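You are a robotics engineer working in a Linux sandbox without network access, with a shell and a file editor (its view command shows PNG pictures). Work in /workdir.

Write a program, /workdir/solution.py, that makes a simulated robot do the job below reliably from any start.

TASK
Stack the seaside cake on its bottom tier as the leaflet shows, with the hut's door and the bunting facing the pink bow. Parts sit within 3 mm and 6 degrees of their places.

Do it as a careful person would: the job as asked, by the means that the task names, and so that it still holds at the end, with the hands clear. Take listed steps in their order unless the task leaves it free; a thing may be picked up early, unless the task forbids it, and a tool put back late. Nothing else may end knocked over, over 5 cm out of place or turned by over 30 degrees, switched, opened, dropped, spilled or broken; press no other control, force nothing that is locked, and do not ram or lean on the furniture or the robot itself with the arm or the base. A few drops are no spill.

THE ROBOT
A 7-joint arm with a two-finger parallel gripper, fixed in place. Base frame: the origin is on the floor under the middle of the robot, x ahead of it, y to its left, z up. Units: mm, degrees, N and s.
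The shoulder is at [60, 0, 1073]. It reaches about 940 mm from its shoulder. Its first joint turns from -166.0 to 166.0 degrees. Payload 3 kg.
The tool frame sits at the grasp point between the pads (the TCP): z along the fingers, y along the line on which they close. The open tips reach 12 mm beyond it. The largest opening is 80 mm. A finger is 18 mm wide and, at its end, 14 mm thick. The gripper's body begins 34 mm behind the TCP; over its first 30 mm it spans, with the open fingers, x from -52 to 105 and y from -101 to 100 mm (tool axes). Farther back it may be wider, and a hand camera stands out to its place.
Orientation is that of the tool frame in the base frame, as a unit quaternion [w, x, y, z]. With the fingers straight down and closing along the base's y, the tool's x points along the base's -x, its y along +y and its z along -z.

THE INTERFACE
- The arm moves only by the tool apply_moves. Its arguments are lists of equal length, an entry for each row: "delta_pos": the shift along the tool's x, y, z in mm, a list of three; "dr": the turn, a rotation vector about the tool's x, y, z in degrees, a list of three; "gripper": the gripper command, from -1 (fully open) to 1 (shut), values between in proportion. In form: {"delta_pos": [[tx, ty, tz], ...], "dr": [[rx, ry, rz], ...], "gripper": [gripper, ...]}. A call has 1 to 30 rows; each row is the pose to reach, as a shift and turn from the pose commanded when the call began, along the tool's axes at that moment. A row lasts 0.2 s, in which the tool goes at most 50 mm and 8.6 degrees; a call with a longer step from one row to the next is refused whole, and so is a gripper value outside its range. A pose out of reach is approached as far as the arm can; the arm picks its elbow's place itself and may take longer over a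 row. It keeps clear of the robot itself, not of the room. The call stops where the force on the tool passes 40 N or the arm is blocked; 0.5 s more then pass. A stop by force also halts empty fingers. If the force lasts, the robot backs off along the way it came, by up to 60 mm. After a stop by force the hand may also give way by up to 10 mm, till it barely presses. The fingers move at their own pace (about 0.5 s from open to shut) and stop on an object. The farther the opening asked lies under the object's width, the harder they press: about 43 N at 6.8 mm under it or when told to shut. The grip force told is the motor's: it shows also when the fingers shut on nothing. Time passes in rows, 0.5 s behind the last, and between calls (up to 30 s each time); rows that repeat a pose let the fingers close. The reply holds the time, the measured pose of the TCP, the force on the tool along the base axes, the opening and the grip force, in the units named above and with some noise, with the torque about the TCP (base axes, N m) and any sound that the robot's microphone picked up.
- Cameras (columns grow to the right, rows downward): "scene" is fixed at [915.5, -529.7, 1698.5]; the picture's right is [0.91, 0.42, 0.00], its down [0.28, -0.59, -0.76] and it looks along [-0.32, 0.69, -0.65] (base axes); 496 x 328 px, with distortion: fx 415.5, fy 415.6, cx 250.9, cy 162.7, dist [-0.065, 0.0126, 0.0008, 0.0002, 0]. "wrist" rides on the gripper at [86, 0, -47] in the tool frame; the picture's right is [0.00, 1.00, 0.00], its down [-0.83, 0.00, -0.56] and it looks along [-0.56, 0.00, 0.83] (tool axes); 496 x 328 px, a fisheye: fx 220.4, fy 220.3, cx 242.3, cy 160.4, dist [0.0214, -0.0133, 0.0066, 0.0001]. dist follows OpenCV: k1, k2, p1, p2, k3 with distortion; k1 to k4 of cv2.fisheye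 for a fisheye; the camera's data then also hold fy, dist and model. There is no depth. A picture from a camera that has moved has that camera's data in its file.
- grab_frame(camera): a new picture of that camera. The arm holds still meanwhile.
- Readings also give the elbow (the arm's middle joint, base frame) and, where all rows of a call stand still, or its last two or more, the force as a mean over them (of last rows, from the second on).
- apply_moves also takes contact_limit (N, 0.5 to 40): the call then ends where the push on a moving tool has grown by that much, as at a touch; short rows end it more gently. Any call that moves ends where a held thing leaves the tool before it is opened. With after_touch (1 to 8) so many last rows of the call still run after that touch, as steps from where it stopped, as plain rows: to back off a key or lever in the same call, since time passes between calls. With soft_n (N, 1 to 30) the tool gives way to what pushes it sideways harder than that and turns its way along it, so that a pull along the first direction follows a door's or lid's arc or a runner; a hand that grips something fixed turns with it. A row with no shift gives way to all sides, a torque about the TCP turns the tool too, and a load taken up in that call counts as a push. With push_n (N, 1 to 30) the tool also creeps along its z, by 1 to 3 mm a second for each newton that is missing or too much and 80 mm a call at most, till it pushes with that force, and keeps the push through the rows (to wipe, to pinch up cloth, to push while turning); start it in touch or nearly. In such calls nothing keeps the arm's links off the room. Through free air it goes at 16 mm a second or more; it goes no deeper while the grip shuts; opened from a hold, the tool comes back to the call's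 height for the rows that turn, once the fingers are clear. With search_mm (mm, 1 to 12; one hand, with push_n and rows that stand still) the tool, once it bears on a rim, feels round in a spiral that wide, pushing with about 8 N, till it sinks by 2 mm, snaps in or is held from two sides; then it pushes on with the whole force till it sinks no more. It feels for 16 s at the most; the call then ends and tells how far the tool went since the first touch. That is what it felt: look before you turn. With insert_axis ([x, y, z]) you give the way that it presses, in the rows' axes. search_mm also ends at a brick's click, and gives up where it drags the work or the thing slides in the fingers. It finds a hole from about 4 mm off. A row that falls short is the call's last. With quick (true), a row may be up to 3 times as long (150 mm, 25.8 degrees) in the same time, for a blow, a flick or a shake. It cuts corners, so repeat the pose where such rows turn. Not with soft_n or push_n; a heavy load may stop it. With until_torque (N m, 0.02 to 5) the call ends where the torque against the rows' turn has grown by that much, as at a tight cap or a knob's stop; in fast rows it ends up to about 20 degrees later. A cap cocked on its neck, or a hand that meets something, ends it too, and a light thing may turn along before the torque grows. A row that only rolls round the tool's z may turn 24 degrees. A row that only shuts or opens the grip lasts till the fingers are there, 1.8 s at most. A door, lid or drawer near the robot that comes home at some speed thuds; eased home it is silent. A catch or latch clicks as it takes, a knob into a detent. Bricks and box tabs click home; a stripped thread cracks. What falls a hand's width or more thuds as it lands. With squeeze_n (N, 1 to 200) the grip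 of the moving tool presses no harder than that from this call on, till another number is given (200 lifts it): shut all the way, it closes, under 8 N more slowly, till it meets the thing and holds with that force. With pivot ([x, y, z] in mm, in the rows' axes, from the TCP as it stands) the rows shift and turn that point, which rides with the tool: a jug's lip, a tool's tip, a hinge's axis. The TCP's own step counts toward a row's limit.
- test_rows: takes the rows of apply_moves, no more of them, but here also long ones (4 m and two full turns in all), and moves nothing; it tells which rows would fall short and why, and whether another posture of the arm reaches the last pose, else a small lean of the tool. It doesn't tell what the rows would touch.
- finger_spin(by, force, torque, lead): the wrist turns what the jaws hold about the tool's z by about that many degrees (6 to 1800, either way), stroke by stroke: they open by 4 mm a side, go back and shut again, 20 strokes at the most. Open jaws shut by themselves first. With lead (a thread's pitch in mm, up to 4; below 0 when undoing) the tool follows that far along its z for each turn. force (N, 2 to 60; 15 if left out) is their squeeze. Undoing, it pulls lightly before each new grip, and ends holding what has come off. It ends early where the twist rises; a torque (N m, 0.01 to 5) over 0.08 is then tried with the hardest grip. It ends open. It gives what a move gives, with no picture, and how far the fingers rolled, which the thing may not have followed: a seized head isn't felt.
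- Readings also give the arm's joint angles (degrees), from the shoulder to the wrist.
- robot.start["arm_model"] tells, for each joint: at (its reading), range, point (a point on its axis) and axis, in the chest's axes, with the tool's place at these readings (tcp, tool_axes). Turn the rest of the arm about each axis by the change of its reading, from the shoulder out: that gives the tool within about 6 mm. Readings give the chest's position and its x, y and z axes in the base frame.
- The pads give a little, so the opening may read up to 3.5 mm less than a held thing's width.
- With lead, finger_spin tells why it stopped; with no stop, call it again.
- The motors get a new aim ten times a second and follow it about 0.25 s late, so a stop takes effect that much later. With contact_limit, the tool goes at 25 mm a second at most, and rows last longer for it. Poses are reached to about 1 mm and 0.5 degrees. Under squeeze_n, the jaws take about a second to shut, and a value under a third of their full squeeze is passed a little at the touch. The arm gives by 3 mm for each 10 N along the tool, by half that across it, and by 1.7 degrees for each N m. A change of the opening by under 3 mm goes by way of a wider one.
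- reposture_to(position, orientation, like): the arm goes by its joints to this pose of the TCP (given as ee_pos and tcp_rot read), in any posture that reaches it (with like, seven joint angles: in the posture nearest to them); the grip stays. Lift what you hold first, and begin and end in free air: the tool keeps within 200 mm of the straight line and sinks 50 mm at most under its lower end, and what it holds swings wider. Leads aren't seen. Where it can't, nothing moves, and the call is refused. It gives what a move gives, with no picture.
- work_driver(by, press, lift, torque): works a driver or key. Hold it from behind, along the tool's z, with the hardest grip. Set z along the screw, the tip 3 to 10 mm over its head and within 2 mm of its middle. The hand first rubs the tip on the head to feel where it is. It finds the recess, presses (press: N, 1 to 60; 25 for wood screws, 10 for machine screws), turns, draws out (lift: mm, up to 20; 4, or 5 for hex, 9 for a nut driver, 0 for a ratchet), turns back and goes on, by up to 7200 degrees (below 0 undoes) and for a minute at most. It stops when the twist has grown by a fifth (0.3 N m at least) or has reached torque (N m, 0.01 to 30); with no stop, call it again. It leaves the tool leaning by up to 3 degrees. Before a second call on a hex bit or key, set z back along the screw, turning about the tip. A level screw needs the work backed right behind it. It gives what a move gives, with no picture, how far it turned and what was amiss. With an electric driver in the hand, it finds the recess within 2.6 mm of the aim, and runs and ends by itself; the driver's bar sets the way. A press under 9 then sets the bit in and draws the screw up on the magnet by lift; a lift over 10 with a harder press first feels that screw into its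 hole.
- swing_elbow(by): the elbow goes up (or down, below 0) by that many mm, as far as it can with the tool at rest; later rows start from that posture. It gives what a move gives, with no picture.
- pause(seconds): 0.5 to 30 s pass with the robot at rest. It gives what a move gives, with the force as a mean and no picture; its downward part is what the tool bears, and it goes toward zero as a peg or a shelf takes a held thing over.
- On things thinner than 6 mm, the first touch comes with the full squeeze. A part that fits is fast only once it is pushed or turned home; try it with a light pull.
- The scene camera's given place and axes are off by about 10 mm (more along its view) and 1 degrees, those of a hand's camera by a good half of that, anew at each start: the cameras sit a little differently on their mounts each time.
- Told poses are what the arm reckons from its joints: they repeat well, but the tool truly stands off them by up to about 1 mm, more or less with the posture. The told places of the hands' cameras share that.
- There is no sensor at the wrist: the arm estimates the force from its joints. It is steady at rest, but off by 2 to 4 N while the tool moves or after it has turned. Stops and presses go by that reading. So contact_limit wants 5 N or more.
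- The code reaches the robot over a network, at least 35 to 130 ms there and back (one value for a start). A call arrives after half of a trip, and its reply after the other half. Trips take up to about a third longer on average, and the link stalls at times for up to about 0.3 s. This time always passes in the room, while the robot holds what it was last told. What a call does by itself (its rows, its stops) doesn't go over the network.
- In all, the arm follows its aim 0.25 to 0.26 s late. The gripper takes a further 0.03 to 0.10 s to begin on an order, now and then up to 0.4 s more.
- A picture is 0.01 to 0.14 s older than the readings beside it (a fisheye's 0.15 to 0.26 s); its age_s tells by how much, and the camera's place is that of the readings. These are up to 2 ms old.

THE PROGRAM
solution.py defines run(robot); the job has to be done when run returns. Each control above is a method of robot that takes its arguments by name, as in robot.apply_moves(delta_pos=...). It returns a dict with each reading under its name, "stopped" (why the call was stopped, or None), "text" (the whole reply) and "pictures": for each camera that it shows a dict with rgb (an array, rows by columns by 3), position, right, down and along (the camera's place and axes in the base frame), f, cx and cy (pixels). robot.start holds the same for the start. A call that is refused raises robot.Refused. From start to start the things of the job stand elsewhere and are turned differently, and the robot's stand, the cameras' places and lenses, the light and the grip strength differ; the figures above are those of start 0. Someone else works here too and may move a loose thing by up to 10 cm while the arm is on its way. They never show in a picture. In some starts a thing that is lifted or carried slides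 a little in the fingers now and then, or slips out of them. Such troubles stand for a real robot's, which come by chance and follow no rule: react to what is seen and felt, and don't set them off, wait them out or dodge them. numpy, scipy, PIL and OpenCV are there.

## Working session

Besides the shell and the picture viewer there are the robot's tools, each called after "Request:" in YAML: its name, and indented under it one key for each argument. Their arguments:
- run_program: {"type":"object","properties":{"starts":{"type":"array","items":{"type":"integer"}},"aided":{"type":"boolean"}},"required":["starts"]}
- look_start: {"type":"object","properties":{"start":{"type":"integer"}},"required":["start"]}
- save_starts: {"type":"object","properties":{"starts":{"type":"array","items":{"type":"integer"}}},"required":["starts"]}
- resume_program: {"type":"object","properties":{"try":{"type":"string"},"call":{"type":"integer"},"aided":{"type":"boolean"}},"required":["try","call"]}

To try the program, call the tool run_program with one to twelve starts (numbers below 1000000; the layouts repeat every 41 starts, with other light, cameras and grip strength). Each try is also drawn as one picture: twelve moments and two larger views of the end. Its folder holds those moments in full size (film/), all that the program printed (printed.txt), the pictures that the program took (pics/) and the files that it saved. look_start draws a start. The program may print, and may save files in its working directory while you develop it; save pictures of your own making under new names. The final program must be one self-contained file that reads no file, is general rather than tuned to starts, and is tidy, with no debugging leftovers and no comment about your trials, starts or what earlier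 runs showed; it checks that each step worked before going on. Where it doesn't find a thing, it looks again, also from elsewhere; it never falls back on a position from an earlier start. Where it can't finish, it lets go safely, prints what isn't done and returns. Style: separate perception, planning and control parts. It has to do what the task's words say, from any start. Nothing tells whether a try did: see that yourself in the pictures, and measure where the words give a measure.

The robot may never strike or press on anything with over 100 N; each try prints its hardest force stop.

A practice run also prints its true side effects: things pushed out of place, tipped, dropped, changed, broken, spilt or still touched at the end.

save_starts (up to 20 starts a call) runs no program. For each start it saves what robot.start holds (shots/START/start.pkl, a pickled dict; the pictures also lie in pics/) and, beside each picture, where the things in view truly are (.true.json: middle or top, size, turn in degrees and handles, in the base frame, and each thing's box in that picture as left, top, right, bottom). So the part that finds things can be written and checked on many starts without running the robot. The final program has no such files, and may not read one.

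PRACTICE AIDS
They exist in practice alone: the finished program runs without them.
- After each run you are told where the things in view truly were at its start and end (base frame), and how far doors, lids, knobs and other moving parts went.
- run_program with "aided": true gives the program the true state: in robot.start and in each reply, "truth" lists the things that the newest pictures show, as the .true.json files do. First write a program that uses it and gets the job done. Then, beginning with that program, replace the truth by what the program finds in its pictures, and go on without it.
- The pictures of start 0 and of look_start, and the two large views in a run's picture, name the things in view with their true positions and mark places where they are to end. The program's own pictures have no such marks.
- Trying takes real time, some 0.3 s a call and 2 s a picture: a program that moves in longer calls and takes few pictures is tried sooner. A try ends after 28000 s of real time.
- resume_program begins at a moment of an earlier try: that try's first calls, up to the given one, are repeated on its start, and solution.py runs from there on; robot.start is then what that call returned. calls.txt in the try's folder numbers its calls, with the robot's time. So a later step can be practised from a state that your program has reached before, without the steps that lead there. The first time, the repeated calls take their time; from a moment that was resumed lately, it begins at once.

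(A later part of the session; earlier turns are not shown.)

```bash
cd /workdir; cat src/h_job.py; cat tmp/dbg.py; cat tmp/lib.py
```

```text
# ----------------------------------------------------------------------------
# Control: travelling and looking
# ----------------------------------------------------------------------------

class Pilot:
    """Takes the hand, and what it holds, from place to place, and keeps the scene up to date."""
    STOCK = [TOP_TIER, FOAM, RACK, PILLAR, PILLAR, PILLAR, PILLAR, PLATE, LEAFLET, ARCH, HUT, BALL]
    # Overviews: azimuth from the tier's, distance and height from the shoulder, and lean.
    SWEEPS = [[(-28, 420, 60, 0), (0, 420, 70, 12), (28, 420, 60, -8)],
              [(42, 600, 10, -6), (14, 640, 20, -6), (-14, 640, 20, -6), (-42, 600, 10, -6)],
              [(-45, 480, -90, 0), (-22, 480, -90, 0), (0, 400, -60, -10), (22, 480, -90, 0), (45, 480, -90, 0)]]
    # Looks at the tier that tell how the camera sits: azimuth from the tier's, lean, distance.
    GAUGING = [(95, 0, 200), (45, -24, 230), (0, 18, 220), (-45, -24, 280), (-95, 0, 200)]

    def __init__(self, robot):
        self.arm, self.planner, self.optics = Arm(robot), Planner(robot.start), Optics()
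        self.shoulder = self.planner.kinematics.shoulder
        self.first_view = View(robot.start["pictures"]["wrist"], self.arm.pose, self.arm.opening, self.optics)
        self.scene, self.held, self.in_hand = None, None, None

    def azimuth(self, point):
        return heading(point - self.shoulder)

    def relief(self):
        """What the hand must stay above; until the table has been seen, that is all below the shoulder."""
        if self.scene is None or any(thing.pose is None for thing in self.scene.all(LEAFLET)):
            return Relief(self.shoulder[2] - 60, [])
        return self.scene.relief(self.held)

    def check_hold(self):
        """Keeps a held part's pose up to date, and notices when it has left the fingers."""
        if self.held:
            self.held.pose = self.arm.pose @ self.in_hand
            if self.arm.opening < 2:
                lost, self.held, self.held.pose = self.held, None, None
                raise Setback(f"the {lost.kind.name} slipped out of the fingers")

    def slide(self, target, step, settle=0, **options):
        arrived = self.arm.slide(target, step, settle, **options)
        self.check_hold()
        if not arrived:
            raise Setback(f"the arm was stopped: {self.arm.reading['stopped']}")

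    def travel(self, target):
        arm, kinematics = self.arm, self.planner.kinematics
        (start,), _ = kinematics.solve(arm.aim[None], arm.joints[None])
        (goal,), _ = kinematics.solve(target[None])
        load = carry(self.in_hand, self.held.kind.shape.skin) if self.held else None
        way = self.planner.route(start, goal, self.relief(), arm.opening, load)
        if way is None:
            raise Setback("there is no clear way for the arm")
        arm.follow([*kinematics.forward(way)[0][2:-1:2], target])
        self.check_hold()
        arrived = not arm.reading["stopped"] and arm.take_posture(target, goal)
        self.check_hold()
        if not arrived:
            raise Setback(f"the arm didn't arrive: {arm.reading['stopped']}")

    def snap(self):
        self.slide(self.arm.aim, 1)
        return View(self.arm.picture(), self.arm.pose, self.arm.opening, self.optics)

    def visit(self, poses):
        """A view from each of the poses that there is."""
        views = []
        for pose in poses:
            if pose is not None:
                self.travel(pose)
                views.append(self.snap())
        return views

    def overviews(self, azimuth, stations):
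        changes = box(range(-12, 13, 4), (0, 60, 120), (0, 60, 120))
        poses = [self.planner.viewpoint(np.array([
            tool_pose(self.shoulder + (reach + out) * turn(Z, azimuth + aside + by)[:3, 0] + (height + up) * Z,
                      azimuth + aside + by, lean) for by, out, up in changes]),
            np.abs(changes) @ (1 / 4, 1 / 50, 1 / 50), self.relief()) for aside, reach, height, lean in stations]
        return self.visit(poses if self.azimuth(self.arm.aim[:3, 3]) < azimuth + stations[0][0] / 2 + stations[-1][0] / 2
                          or stations[0][0] > stations[-1][0] else poses[::-1])

    def close_views(self, target, wishes, ignoring=None):
        mount, relief = inverse(self.first_view.tool) @ self.first_view.pose, self.relief()
        sight = relief if ignoring is None else self.scene.relief(ignoring)
        return self.visit([self.planner.close_view(mount, target, wish, relief, sight) for wish in wishes])

    def first_sight_of_tier(self):
        pose, start = tier_from_holes(self.first_view), self.azimuth(self.arm.aim[:3, 3])
        for aside, reach in itertools.product((0, 40, -40, 80, -80), (420, 560)):
            if pose is None:
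                pose = next(map(tier_from_holes, self.overviews(start + aside, [(0, reach, 60, 0)])), None)
        if pose is None:
            raise Setback("the bottom tier is nowhere to be seen")
        return pose

    def gauge(self, views):
        """Learns the camera's seat and colour cast from views of the bare tier; returns the tier's pose."""
        pairs = [(view, pose) for view in views if (pose := tier_from_holes(view)) is not None]
        if len(pairs) < 3:
            raise Setback("the bottom tier wasn't seen well enough")
        views, sightings = zip(*pairs)
        self.optics.cast = colour_cast(views, sightings)
        pose, scatter = calibrate(views, sightings)
        if scatter > 1:
            raise Setback("the views of the bottom tier disagree")
        return tier_front(views, pose)

    def survey(self):
        """Finds the tier, the table and everything on it, and gauges the camera."""
        self.scene = None
        azimuth = self.azimuth(self.first_sight_of_tier()[:3, 3])
        views = self.overviews(azimuth, self.SWEEPS[0])
        tier = self.gauge(views)
        scene = self.scene = Scene(tier, table_outline(views, tier))
        scene.things += [Thing(kind) for kind in self.STOCK]
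        self.find_missing(views, needed=[LEAFLET])
        side = 1 if self.azimuth(self.arm.aim[:3, 3]) > azimuth else -1
        close = self.close_views(tier[:3, 3] + TIER_TOP * Z, [(azimuth + side * aside, *rest) for aside, *rest in self.GAUGING])
        better = self.gauge(close + views)
        scene.table = better[2, 3]
        for thing in scene.present():
            thing.pose = shift(*(better - tier)[:3, 3]) @ thing.pose
        scene.tier.pose = better
        for thing in scene.present(scene.tier):
            thing.pose = scene.refined(thing, views + close, thing.pose)
        self.find_missing(views + close, needed=[])

    def find_missing(self, views, needed):
        """Looks in the views for things whose place isn't known, and from elsewhere for those of the needed kinds."""
        scene, sweeps = self.scene, iter(self.SWEEPS)
        while True:
            for thing in scene.things:
                if thing.pose is None and views:
                    scene.locate(thing, views)
            missing = [thing.kind.name for thing in scene.things if thing.pose is None and thing.kind in needed]
            if not missing:
                return
            stations = next(sweeps, None)
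            if stations is None:
                raise Setback(f"the {missing[0]} is nowhere to be seen")
            views = self.overviews(self.azimuth(scene.tier.middle), stations)

    def inspect(self, thing):
        """Measures a thing's pose from two sides."""
        azimuth = self.azimuth(thing.middle)
        side = 1 if wrap(heading(-self.arm.aim[:3, 0]) - azimuth) > 0 else -1
        views = self.close_views(thing.middle, [(azimuth + side * aside, 0, 150 + thing.kind.shape.radius)
                                                for aside in (45, -45)], thing)
        if len(views) < 2 or self.scene.gone_from(thing, views) or not self.scene.locate(thing, views):
            thing.pose = None
            raise Setback(f"the {thing.kind.name} isn't where it was")
        return views


# ----------------------------------------------------------------------------
# Control: the job
# ----------------------------------------------------------------------------

class Builder:
    SETBACKS = 25
    # Sideways offsets in the tool's axes for one try after another at a close fit.
    PECKS = [(0, 0), (0, 0), (0.8, 0), (-0.8, 0), (0, 0.7), (0, -0.7), (1.6, 0), (-1.6, 0),
             (0.9, 0.9), (-0.9, -0.9), (0.9, -0.9), (-0.9, 0.9), (2.4, 0), (-2.4, 0)]

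    def __init__(self, robot):
        self.pilot = Pilot(robot)
        self.arm, self.planner = self.pilot.arm, self.pilot.planner
        self.seats = []

    @property
    def scene(self):
        return self.pilot.scene

    def build(self):
        """Works through the leaflet; returns the names of the parts that aren't in their places."""
        for _ in range(self.SETBACKS):
            try:
                if not self.seats:
                    self.pilot.survey()
                    self.seats = recipe(self.scene)
                while open_seats := [seat for seat in self.seats if not seat.filled]:
                    self.fill([seat for seat in open_seats if seat.kind is open_seats[0].kind])
                break
            except Setback as setback:
                print(f"{setback}; looking again")
        return [seat.kind.name for seat in self.seats if not seat.filled] if self.seats else ["whole cake"]

    def fill(self, seats):
        """Brings a part to one of these seats, or to a resting place if it has to be stood up first."""
        pilot, kind = self.pilot, seats[0].kind
        if not pilot.held:
            self.arm.set_jaws(self.arm.WIDEST)
            pilot.find_missing([], needed=[kind])
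            loose = [thing for thing in self.scene.all(kind) if all(seat.filled is not thing for seat in self.seats)]
            thing = min(loose, key=lambda thing: np.linalg.norm(thing.middle - pilot.shoulder))
            pilot.inspect(thing)
            relief = self.scene.relief(thing)
            for places, most_lean in [(seats, 45), *[(places, 90) for places in resting_places(self.scene, thing)]]:
                grip = places and self.planner.grasp(thing, places, relief, most_lean)
                if grip:
                    break
            else:
                raise Setback(f"there is no way to take hold of the {kind.name}")
            self.pick(thing, grip)
            seats = places
        self.place(seats)

    def pick(self, thing, grip):
        pilot, arm, scene = self.pilot, self.arm, self.scene
        pilot.travel(thing.pose @ grip.pose @ shift(z=-Planner.APPROACH))
        arm.set_jaws(grip.width + 20)
        views = [pilot.snap()]
        pose = scene.fitted(thing, views, (1, 1, 0.3, 0.3, 0.3, 0.5))
        if scene.support(thing, views, pose) < 0.45 or np.linalg.norm((pose - thing.pose)[:3, 3]) > 3:
            raise Setback(f"the {thing.kind.name} isn't where it was")
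        thing.pose, above = pose, arm.aim
        planned = pose @ grip.pose
        try:
            pilot.slide(planned, 5, 1, contact_limit=8)
            arm.set_jaws(0)
            if not -5 < arm.opening - grip.width < 5:
                raise Setback(f"the fingers didn't close on the {thing.kind.name}")
        except Setback:
            arm.set_jaws(grip.width + 20)
            arm.slide(above, 12)
            raise
        pilot.held = thing
        pilot.in_hand = nudge(difference(arm.pose, planned) * (1, 0, 1, 0, 1, 0)) @ inverse(grip.pose)
        pilot.slide(shift(z=40) @ arm.aim, 8)

    def sight(self, seat):
        """Measures the held part and its base in one picture."""
        pilot, scene, thing = self.pilot, self.scene, self.pilot.held
        views = [pilot.snap()]
        tool = views[0].tool
        near = scene.fitted(thing, views, (0.6, 0.8, 0.4, 1, 1, 1.5), frame=tool)
        far = scene.fitted(thing, views, (5, 1, 5, 2, 6, 4), frame=tool, blurs=(12, 8, 5, 3, 2, 1.5, 1, 0.7))
        slid = scene.support(thing, views, far) > scene.support(thing, views, near) + 0.08
        thing.pose = far if slid else near
        pilot.in_hand = inverse(tool) @ thing.pose
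        if seat.snug and thing.kind is not PLATE:
            seat.base.pose = scene.fitted(seat.base, views, (1, 1, 0.05, 0.02, 0.02, 0.5))

    def feel_for_pegs(self, seat, goal):
        """Turns the plate's goal so that its hidden pegs meet the pillars.

        Half a scallop from the right turn the pegs land on the pillars' rims; farther off they pass them by.
        """
        def lands(angle):
            tool = goal @ turn(Z, angle * PLATE.period) @ inverse(self.pilot.in_hand)
            self.pilot.slide(shift(z=PLATE.peg + 6) @ tool, 6)
            landed = self.arm.press(PLATE.peg + 3, 6)
            self.pilot.slide(shift(z=PLATE.peg + 6) @ tool, 6)
            return landed

        scallops = {(True, True): 0, (True, False): -1, (False, True): 1, (False, False): 2}[lands(-0.5), lands(0.5)]
        if scallops and not lands(1.5 * np.sign(scallops)):
            raise Setback("the plate's pegs weren't felt on the pillars")
        return goal @ turn(Z, scallops * PLATE.period)

    def place(self, seats):
        pilot, arm, thing = self.pilot, self.arm, self.pilot.held
        kind = thing.kind
        (cost, seat, goal), = self.planner.placings(inverse(pilot.in_hand)[None], seats, pilot.relief(), arm.opening)
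        if not np.isfinite(cost):
            raise Setback(f"the {kind.name} can't be brought to its place as it is held")
        spin = inverse(seat.pose) @ goal
        depth = kind.peg if goal[2, 3] > self.scene.table + 1 else 0

        def tool_for(height, aside=(0, 0)):
            tool = shift(z=depth + height) @ seat.pose @ spin @ inverse(pilot.in_hand)
            return shift(*(aside[0] * np.cross(tool[:3, 1], -Z) + aside[1] * tool[:3, 1])) @ tool

        pilot.travel(tool_for(28))
        for attempt, peck in enumerate(self.PECKS):
            pilot.slide(tool_for(10, (0, 8 * (kind is ARCH))), 6)
            self.sight(seat)
            if kind is PLATE and attempt == 0:
                spin = inverse(seat.pose) @ self.feel_for_pegs(seat, seat.pose @ spin)
            pilot.slide(tool_for(7, peck), 5)
            arm.line_up(tool_for(3, peck), pilot.in_hand[:3, 3], 0.3 if seat.snug else 1)
            pilot.check_hold()
            arm.press(depth + 8 if seat.snug else depth + 4, 8 if kind is ARCH else 12)
            pilot.check_hold()
            if thing.pose[2, 3] - seat.pose[2, 3] < (2.5 if seat.snug else 4):
                return self.release(seat)
            pilot.slide(shift(z=seat.pose[2, 3] + depth + 8 - thing.pose[2, 3]) @ arm.aim, 5)
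        raise Setback(f"the {kind.name} doesn't go in")

    def release(self, seat):
        pilot, arm, thing = self.pilot, self.arm, self.pilot.held
        arm.set_jaws(arm.opening + 12)
        pilot.held = None
        pilot.slide(arm.aim @ shift(z=-50), 8)
        if seat.snug:
            views = [pilot.snap()]
            expected = nearest_turn(thing.pose, seat.pose, seat.period) if thing.kind is not BALL else thing.pose
            expected = seat.pose @ turn(Z, heading(inverse(seat.pose)[:3, :3] @ expected[:3, 0]))
            thing.pose = self.scene.fitted(thing, views, (1, 1, 0.05, 0.05, 0.05, 2), expected)
            if self.scene.support(thing, views) < 0.45:
                raise Setback(f"the {thing.kind.name} doesn't sit in its place")
            seat.filled = thing


def run(robot):
    undone = Builder(robot).build()
    print(f"Not done: {', '.join(undone)}." if undone else "The cake is stacked.")


# ---- development logging (not part of the final file)
import pickle, time, os, traceback
np.set_printoptions(suppress=True, linewidth=200)
LOG = open('trace.txt', 'w', buffering=1); NV = [0]; T0 = time.time(); B = [None]
def say(*a): print('%6.1f' % (B[0].arm.reading['t'] if B[0] else 0), *a, file=LOG)
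def show(T): return 'None' if T is None else 'p%s y%.1f t%.1f' % (T[:3, 3].round(1), heading(T[:3, 0]), angle_between(T[:3, 2], Z))
def _wrap(cls, name, after=None, before=None):
    old = getattr(cls, name)
    def new(self, *a, **k):
        pre = before(self, *a, **k) if before else None; t0 = time.time()
        r = old(self, *a, **k)
        if after: after(self, r, pre, time.time() - t0, *a, **k)
        return r
    setattr(cls, name, new)
KNOWN = {'stopped','text','t','ee_pos','tcp_rot','contact_force','ft_torque','gripper_width','gripper_force','joint angles','elbow','chest position','chest axes','pictures','truth','mean force',"joints allow a turn about the tool's z of",'arm_model'}
def _follow(self, r, pre, dt, poses, **k):
    l = self.reading; extra = {a: b for a, b in l.items() if a not in KNOWN}
    if (l['stopped'] and 'contact_limit' not in k) or extra: say('   follow', l['stopped'], extra, l['ee_pos'], 'w', l['gripper_width'])
_wrap(Arm, 'follow', _follow)
def _picture(self):
    r = self.robot.grab_frame(camera='wrist'); self.truth = r.get('truth'); self.last = r['pictures']['wrist']; return self.last
Arm.picture = _picture
def _snap(self, v, pre, dt):
    v.n = NV[0]; NV[0] += 1
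    st = None if self.scene is None else dict(table=self.scene.table, outline=self.scene.outline.points[self.scene.outline.vertices], things=[(t.kind.name, t.pose) for t in self.scene.things])
    with open('views.pkl', 'ab') as f: pickle.dump(dict(p=self.arm.last, tool=v.tool, w=v.opening, corr=self.optics.correction, cast=self.optics.cast, scene=st, held=self.held and self.scene.things.index(self.held), truth=self.arm.truth, t=self.arm.reading['t']), f)
_wrap(Pilot, 'snap', _snap)
def _err(thing):
    tr = [t for t in (B[0].arm.truth or []) if t['name'] == thing.kind.name]
    if not tr or thing.pose is None: return ''
    t = min(tr, key=lambda t: np.linalg.norm(thing.middle - t['centre']))
    return 'ERR %s y%.0f t%d' % ((thing.middle - t['centre']).round(1), wrap(heading(thing.pose[:3, 0]) - t['yaw'], thing.kind.period), t['tilt'])
_wrap(Scene, 'locate', lambda s, r, p, dt, th, vs: say('locate', th.kind.name, [v.n for v in vs], r, show(th.pose), r and '%.2f' % s.support(th, vs), _err(th), '%.1fs' % dt))
_wrap(Pilot, 'gauge', lambda s, r, p, dt, vs: say('gauge', show(r), difference(np.eye(4), s.optics.correction).round(2), s.optics.cast.round(2)))
_wrap(Planner, 'grasp', lambda s, r, p, dt, th, seats, *a: say('grasp', th.kind.name, len(seats), r and (round(r.cost, 1), r.width, 'lean %.0f' % angle_between((th.pose @ r.pose)[:3, 2], -Z)), '%.1fs' % dt))
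_wrap(Builder, 'pick', lambda s, r, p, dt, th, g: say('picked', th.kind.name, 'v', NV[0] - 1, 'w', s.arm.opening))
def _sight(s, r, pre, dt, seat):
    th = s.pilot.held; v = s.pilot.lastview
    say('sight', v.n, 'hand', difference(np.eye(4), s.pilot.in_hand @ inverse(pre[0])).round(1), '%.2f' % s.scene.support(th, [v]), 'base', difference(pre[1], seat.base.pose).round(1)[[0, 1, 2, 5]], '%.2f' % s.scene.support(seat.base, [v]), 'w', s.arm.opening, _err(th))
_wrap(Pilot, 'snap', lambda s, v, p, dt: setattr(s, 'lastview', v))
_wrap(Builder, 'sight', _sight, lambda s, seat: (s.pilot.in_hand, seat.base.pose))
_wrap(Arm, 'press', lambda s, r, p, dt, d, f: say('press', round(d, 1), f, r, 'went %.1f' % (p[2, 3] - s.pose[2, 3]), 'side', (s.pose - p)[:2, 3].round(1), s.reading['contact_force']), lambda s, d, f: s.pose)
_wrap(Builder, 'release', lambda s, r, th, dt, seat: say('released', th.kind.name, 'v', NV[0] - 1, difference(seat.pose, th.pose).round(1), '%.2f' % s.scene.support(th, [s.pilot.lastview]), _err(th)), lambda s, seat: s.pilot.held)
def _sb(self, *a): Exception.__init__(self, *a); say('SETBACK', *a, 'v', NV[0] - 1)
Setback.__init__ = _sb
_wrap(Builder, '__init__', lambda s, r, p, dt, robot: B.__setitem__(0, s))
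import pickle,sys,time,glob,json
for f in sorted(glob.glob('/workdir/src/[a-z]_*.py')): exec(compile(open(f).read(),f,'exec'))
def Pose(r):
    q=r['tcp_rot']; T=shift(*r['ee_pos']); T[:3,:3]=Rotation.from_quat([*q[1:],q[0]]).as_matrix(); return T
def at(x,y,z,yaw): return shift(x,y,z)@turn(Z,yaw)
def show(T): return 'p %s yaw %.2f tilt %.2f'%(T[:3,3].round(2),heading(T[:3,0]),angle_between(T[:3,2],Z))
np.set_printoptions(suppress=True,linewidth=200)
def logviews(run,O,f='log.pkl'):
    out=[]
    for tag,p,T,w in pickle.load(open(f'/workdir/runs/{run}/{f}','rb')):
        v=View(p,T,w,O); v.rgb=p['rgb']; v.tag=tag; out.append(v)
    return out
def overlay(v,items,size=400,pad=12,screens=(),box_=None,draw=True):
    ls=[Outline(s,p,v,screens,2) for s,p in items]; px=np.vstack([l.pixels for l in ls if len(l.points)] or [np.array([[0,0],[496,328.]])])
    lo,hi=px.min(0)-pad,px.max(0)+pad
    if box_ is not None: lo,hi=np.array(box_[:2]),np.array(box_[2:])
    c=(lo+hi)/2; k=size/(hi-lo).max()
    M=np.array([[-k,0,size/2+k*c[0]],[0,-k,size/2+k*c[1]]])
    im=cv2.warpAffine(v.rgb[:,:,::-1],M,(size,size),flags=cv2.INTER_CUBIC)
    for l in ls:
        if not len(l.points) or not draw: continue
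        t=l.match(np.zeros(len(l.points)),0.8)[0]
        for q,g in zip(l.pixels@M[:,:2].T+M[:,2],t): cv2.circle(im,(int(q[0]*16),int(q[1]*16)),14,(255,0,0) if g>0.4 else (0,0,255),-1,cv2.LINE_AA,4)
    return im
def sheet(ims,cols,f='/workdir/tmp/s.png'):
    ims=list(ims)
    while len(ims)%cols: ims.append(ims[0]*0)
    cv2.imwrite(f,np.vstack([np.hstack(ims[i:i+cols]) for i in range(0,len(ims),cols)]))
_d=open('/workdir/tmp/dev.py').read(); exec(_d[_d.index('import inspect'):]); exec(open('/workdir/tmp/models.py').read())
def O24():
    O=Optics(); O.correction=nudge([6.77,2.42,12.6,.17,.35,-.42]); return O
def picviews(run,O,names=None):
    out=[]; st=pickle.load(open('/workdir/shots/%d/start.pkl'%(int(run.split('start')[1])%41),'rb')); v=View(st['pictures']['wrist'],Pose(st),80,O); M=inverse(v.tool)@v.told
    for f in sorted(glob.glob(f'/workdir/runs/{run}/pics/*wrist.json')):
        p=json.load(open(f)); p['rgb']=cv2.imread(f[:-4]+'png')[:,:,::-1].copy(); v=View(p,np.eye(4),80,O); v.tool=v.told@inverse(M); v.rgb=p['rgb']; out.append(v)
    return out
def truth0(n):
    T={}
    for c in ('scene','wrist'):
        for t in json.load(open(f'/workdir/shots/{n%41}/pics/000_{c}.true.json'))['things']: T[(t['name'],tuple(t['centre']))]=t
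    return list(T.values())
KINDS={k.name:k for k in (TIER,HUT,BALL,PILLAR,PLATE,TOP_TIER,ARCH)}
def truethings(tr,dz=0):
    out=[]
    for t in tr:
        if t['name'] in KINDS and t['tilt']<5:
            out.append(Thing(KINDS[t['name']],at(*t['centre'][:2],t['foot_top_z'][0]+dz,t['yaw'])))
    P=[t.pose for t in out if t.kind is PILLAR]; A=[t.pose for t in out if t.kind is ARCH][0]
    out.append(Thing(RACK,at(*np.mean([p[:2,3] for p in P],0),740+dz,heading(P[0][:3,0])))); out.append(Thing(FOAM,A@shift(y=-38.3,z=-4)))
    return out
```

```bash
cd /workdir; cat runs/018_start0/trace.txt | cut -c1-200 | tail -75; ls runs
```

```text
  11.8 gauge p[461.3 383.2 742.1] y-53.7 t0.0 [ 0.7   2.49 10.15 -0.18  0.23  0.54] [-0.01  0.04]
  11.8 locate top tier [0, 1, 2] True p[794.7 258.4 742.1] y-95.2 t0.0 0.91 ERR [-0.3  2.4  2.1] y1 t0 3.6s
  11.8 locate foam block [0, 1, 2] True p[632.6 161.6 742.1] y-44.7 t0.0 0.72  0.8s
  11.8 locate pillar block [0, 1, 2] True p[281.2 489.6 742.1] y-45.0 t0.0 0.77  0.8s
  11.8 locate cake pillar [0, 1, 2] True p[281.5 444.7 745.2] y-45.1 t0.3 0.83 ERR [-1.8  1.8  2. ] y-0 t0 0.7s
  11.8 locate cake pillar [0, 1, 2] True p[326.2 489.8 745.6] y-44.9 t0.1 0.81 ERR [-1.9  1.9  2.4] y0 t0 0.7s
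  11.8 locate cake pillar [0, 1, 2] True p[236.2 489.6 745.3] y-44.7 t0.5 0.80 ERR [-1.3  1.8  2.1] y0 t0 0.5s
  11.8 locate cake pillar [0, 1, 2] True p[281.3 534.5 745.6] y-45.4 t0.5 0.74 ERR [-2.1  1.8  2.3] y-0 t0 0.4s
  11.8 locate separator plate [0, 1, 2] True p[374.3 641.7 742.1] y-71.0 t0.0 0.81 ERR [-1.7  0.7  2.6] y-0 t0 1.7s
  11.8 locate leaflet [0, 1, 2] True p[592.  786.6 742.1] y-32.1 t0.0 0.82  0.7s
  11.8 locate bunting arch [0, 1, 2] True p[661.9 191.3 746.8] y-43.1 t6.3 0.67 ERR [-0.9  2.6  2. ] y2 t2 0.6s
  11.8 locate beach hut [0, 1, 2] True p[581.7  87.3 742.1] y120.5 t0.0 0.77 ERR [-1.3  2.3  2.3] y-0 t0 1.3s
  11.8 locate beach ball [0, 1, 2] True p[680.3 354.3 742.1] y-14.7 t0.0 0.76 ERR [0.3 3.3 2.6] y2 t0 1.9s
  48.6 gauge p[462.6 380.9 740.2] y-53.8 t0.0 [-2.93  0.9  12.04 -0.17  0.34  0.76] [-0.    0.04]
  64.1 locate beach hut [8, 9] True p[582.1  84.9 740.1] y120.8 t0.0 0.78 ERR [-0.9 -0.1  0.3] y-0 t0 1.1s
  64.1 grasp beach hut 1 (0.0, 32, 'lean 0') 0.1s
  81.5 picked beach hut v 10 w 31.7
  91.6 sight 11 hand [-0.7 -0.1  0.4  0.2 -1.1  0.2] 0.82 base [-0.1  0.   0.1  0. ] 0.89 w 31.7 ERR [0.1 0.2 0.2] y0 t0
  98.0 press 24 12 False went 21.9 side [ 0.5 -0.2] [-3.4, -2.6, 10.0]
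 101.9 released beach hut v 12 [ 1.   0.2 -0.   0.   0.  -0.1] 0.85 ERR [ 0.3 -0.6  0.5] y0 t0
 113.0 locate beach ball [13, 14] True p[679.7 351.  740.2] y-16.9 t0.0 0.89 ERR [-0.3 -0.   0.6] y0 t0 1.4s
 113.0 grasp beach ball 1 (0.6, 28, 'lean 6') 0.3s
 128.7 picked beach ball v 15 w 26.2
 138.1 sight 16 hand [-0.2 -0.4 -0.4 -0.5  0.2  0.3] 0.86 base [ 0.2  0.2  0.  -0. ] 0.83 w 26.2 ERR [0.4 0.4 0.3] y0 t1
 146.8 press 26 12 False went 25.2 side [-0.4 -0.6] [0.8, 1.0, 0.9]
 152.7 released beach ball v 17 [   0.4   -1.2   -0.    -0.     0.  -150.2] 0.88 ERR [-0.2  0.3  0.7] y-0 t0
 163.3 locate cake pillar [18, 19] True p[282.4 442.7 743.6] y-44.8 t0.3 0.79 ERR [-0.3 -0.   0.4] y0 t0 0.3s
 163.3 grasp cake pillar 4 (0.0, 25, 'lean 0') 0.4s
 178.9 picked cake pillar v 20 w 23.9
 184.5 sight 21 hand [ 0.2  0.2 -0.2 -0.2 -0.4  0.1] 0.74 base [ 0.4 -0.4 -0.  -0.4] 0.94 w 23.7 ERR [ 0.  -0.3  0.3] y-0 t0
 196.3 press 46 12 False went 43.8 side [-0.2  0.2] [-2.1, -1.8, 11.6]
 200.0 released cake pillar v 22 [ 0.4 -0.6  0.   0.   0.   0. ] 0.73 ERR [ 0.1 -0.2  1. ] y-1 t0
 210.5 locate cake pillar [23, 24] True p[237.8 487.7 743.4] y-46.5 t0.2 0.77 ERR [ 0.8 -0.   0.2] y-2 t0 0.3s
 210.5 grasp cake pillar 3 (0.0, 25, 'lean 0') 0.3s
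 224.9 picked cake pillar v 25 w 24.6
 231.3 sight 26 hand [-0.2  0.3 -0.7 -0.  -0.3 -0.1] 0.77 base [-0.1  0.1  0.  -0. ] 0.93 w 24.6 ERR [ 0.5  0.1 -0.4] y-2 t0
 243.4 press 46 12 False went 44.2 side [-0.1 -0.2] [2.4, -0.1, 1.9]
 247.3 released cake pillar v 27 [ 0.9 -0.6 -0.  -0.   0.   0.2] 0.76 ERR [-0.1 -0.1  1. ] y-2 t0
 257.6 locate cake pillar [28, 29] True p[328.1 488.  743.5] y-44.5 t0.1 0.78 ERR [0.1 0.1 0.2] y0 t0 0.5s
 257.6 grasp cake pillar 2 (0.0, 25, 'lean 0') 0.5s
 273.3 picked cake pillar v 30 w 23.9
 278.4 sight 31 hand [ 0.1  0.2 -0.3  0.2 -0.2  0.1] 0.76 base [ 0.2 -0.1 -0.   0.1] 0.92 w 23.9 ERR [0.3 0.2 0.6] y-0 t0
 288.2 press 46 12 False went 44.1 side [-0.3  0.6] [-0.3, 1.5, 3.9]
 292.9 released cake pillar v 32 [-0.2 -0.7  0.  -0.  -0.  -0. ] 0.63 ERR [ 0.  -0.4  1. ] y-2 t0
 303.2 locate cake pillar [33, 34] True p[282.9 533.1 743.7] y-44.7 t0.1 0.74 ERR [-0.1  0.2  0.5] y0 t0 0.6s
 303.2 grasp cake pillar 1 (0.0, 25, 'lean 0') 0.6s
 320.9 picked cake pillar v 35 w 23.7
 334.0 sight 36 hand [-0.1  0.3 -0.4 -0.3 -0.1  0. ] 0.70 base [ 0.  -0.3 -0.  -0.1] 0.86 w 23.7 ERR [0.2 0.3 0.5] y1 t0
 346.8 press 46 12 False went 43.6 side [0.5 0.3] [0.2, 0.3, 2.7]
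 351.5 released cake pillar v 37 [-0.2 -0.7  0.   0.  -0.   0. ] 0.68 ERR [ 0.2 -0.1  1. ] y2 t0
 362.7 locate separator plate [38, 39] True p[376.1 640.4 740.1] y-71.2 t0.0 0.77 ERR [ 0.1 -0.6  0.6] y-0 t0 1.3s
 362.7 grasp separator plate 1 (0.0, 12, 'lean 0') 0.5s
 379.3 picked separator plate v 40 w 11.7
 385.6 sight 41 hand [-0.2  0.1 -0.  -0.2 -0.2  0. ] 0.72 base [-0.  0.  0. -0.] 0.60 w 11.7 ERR [-0.4  0.  -0.2] y-0 t0
 388.5 press 12 6 False went 12.7 side [0.3 0.1] [0.2, 1.0, -1.0]
 392.6 press 12 6 False went 12.6 side [-0.5  0.2] [0.2, -0.2, 0.3]
 396.8    follow stopped in row 7: the force on the tool changed by as much as was asked; the commanded pose now lies on the row's line, as far along as the tool got {'stopped in row 7': "the force on
 396.8 press 12 6 True went 6.6 side [0.5 0.4] [0.5, 0.4, 1.3]
 403.6 press 17 12 False went 12.9 side [0.3 0.2] [1.1, -2.6, 7.9]
 407.9 released separator plate v 42 [ 0.1  0.  -0.1  0.  -0.  -0.2] 0.70 ERR [0.6 0.1 1. ] y-0 t0
 419.5 locate top tier [43, 44] True p[794.4 255.5 740.1] y-95.8 t0.0 0.88 ERR [-0.6 -0.5  0.1] y0 t0 2.9s
 419.5 grasp top tier 1 (0.0, 21.5, 'lean 0') 0.4s
 442.5 picked top tier v 45 w 22.1
 450.4 sight 46 hand [-0.  -0.2 -0.2 -0.2 -0.3 -0.1] 0.88 base [-0.1 -0.2 -0.   0.1] 0.70 w 22.1 ERR [-0.4 -0.   0.4] y0 t0
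 457.8 press 41.5 12 False went 37.4 side [ 0.5 -0.2] [-2.1, -0.5, 7.3]
 462.5 released top tier v 47 [ 0.4 -0.6 -0.1  0.1  0.1 -0.3] 0.78 ERR [-1.  -0.6  0.9] y-1 t0
 474.1 locate bunting arch [48, 49] True p[660.1 186.4 744.3] y-45.1 t2.3 0.83 ERR [ 0.4  0.  -0.1] y-0 t2 0.5s
 474.1 grasp bunting arch 1 (0.0, 4, 'lean 2') 0.1s
 493.0 picked bunting arch v 50 w 4.4
 500.0 sight 51 hand [ 0.3 -0.2  0.1 -0.3 -0.1 -0.1] 0.85 base [ 0.2  1.  -0.   0.1] 0.82 w 4.4 ERR [ 0.4 -0.2  0.2] y0 t0
 512.7 press 28 8 False went 23.4 side [0.5 0.6] [-1.9, 0.0, 6.3]
 517.0 released bunting arch v 52 [-0.2  2.1 -0.  -0.1 -0.  -0.9] 0.68 ERR [1.5 0.1 0.7] y-1 t1
002_start1
004_start24
005_start24
006_start24
007_start24
008_start24
009_start24
010_start24
011_start24
012_start24
013_start24
014_start24
015_start24
016_start0
016_start1
016_start14
016_start2
016_start20
016_start25
016_start3
016_start30
016_start31
016_start39
016_start7
016_start9
017_start30
018_start0
```

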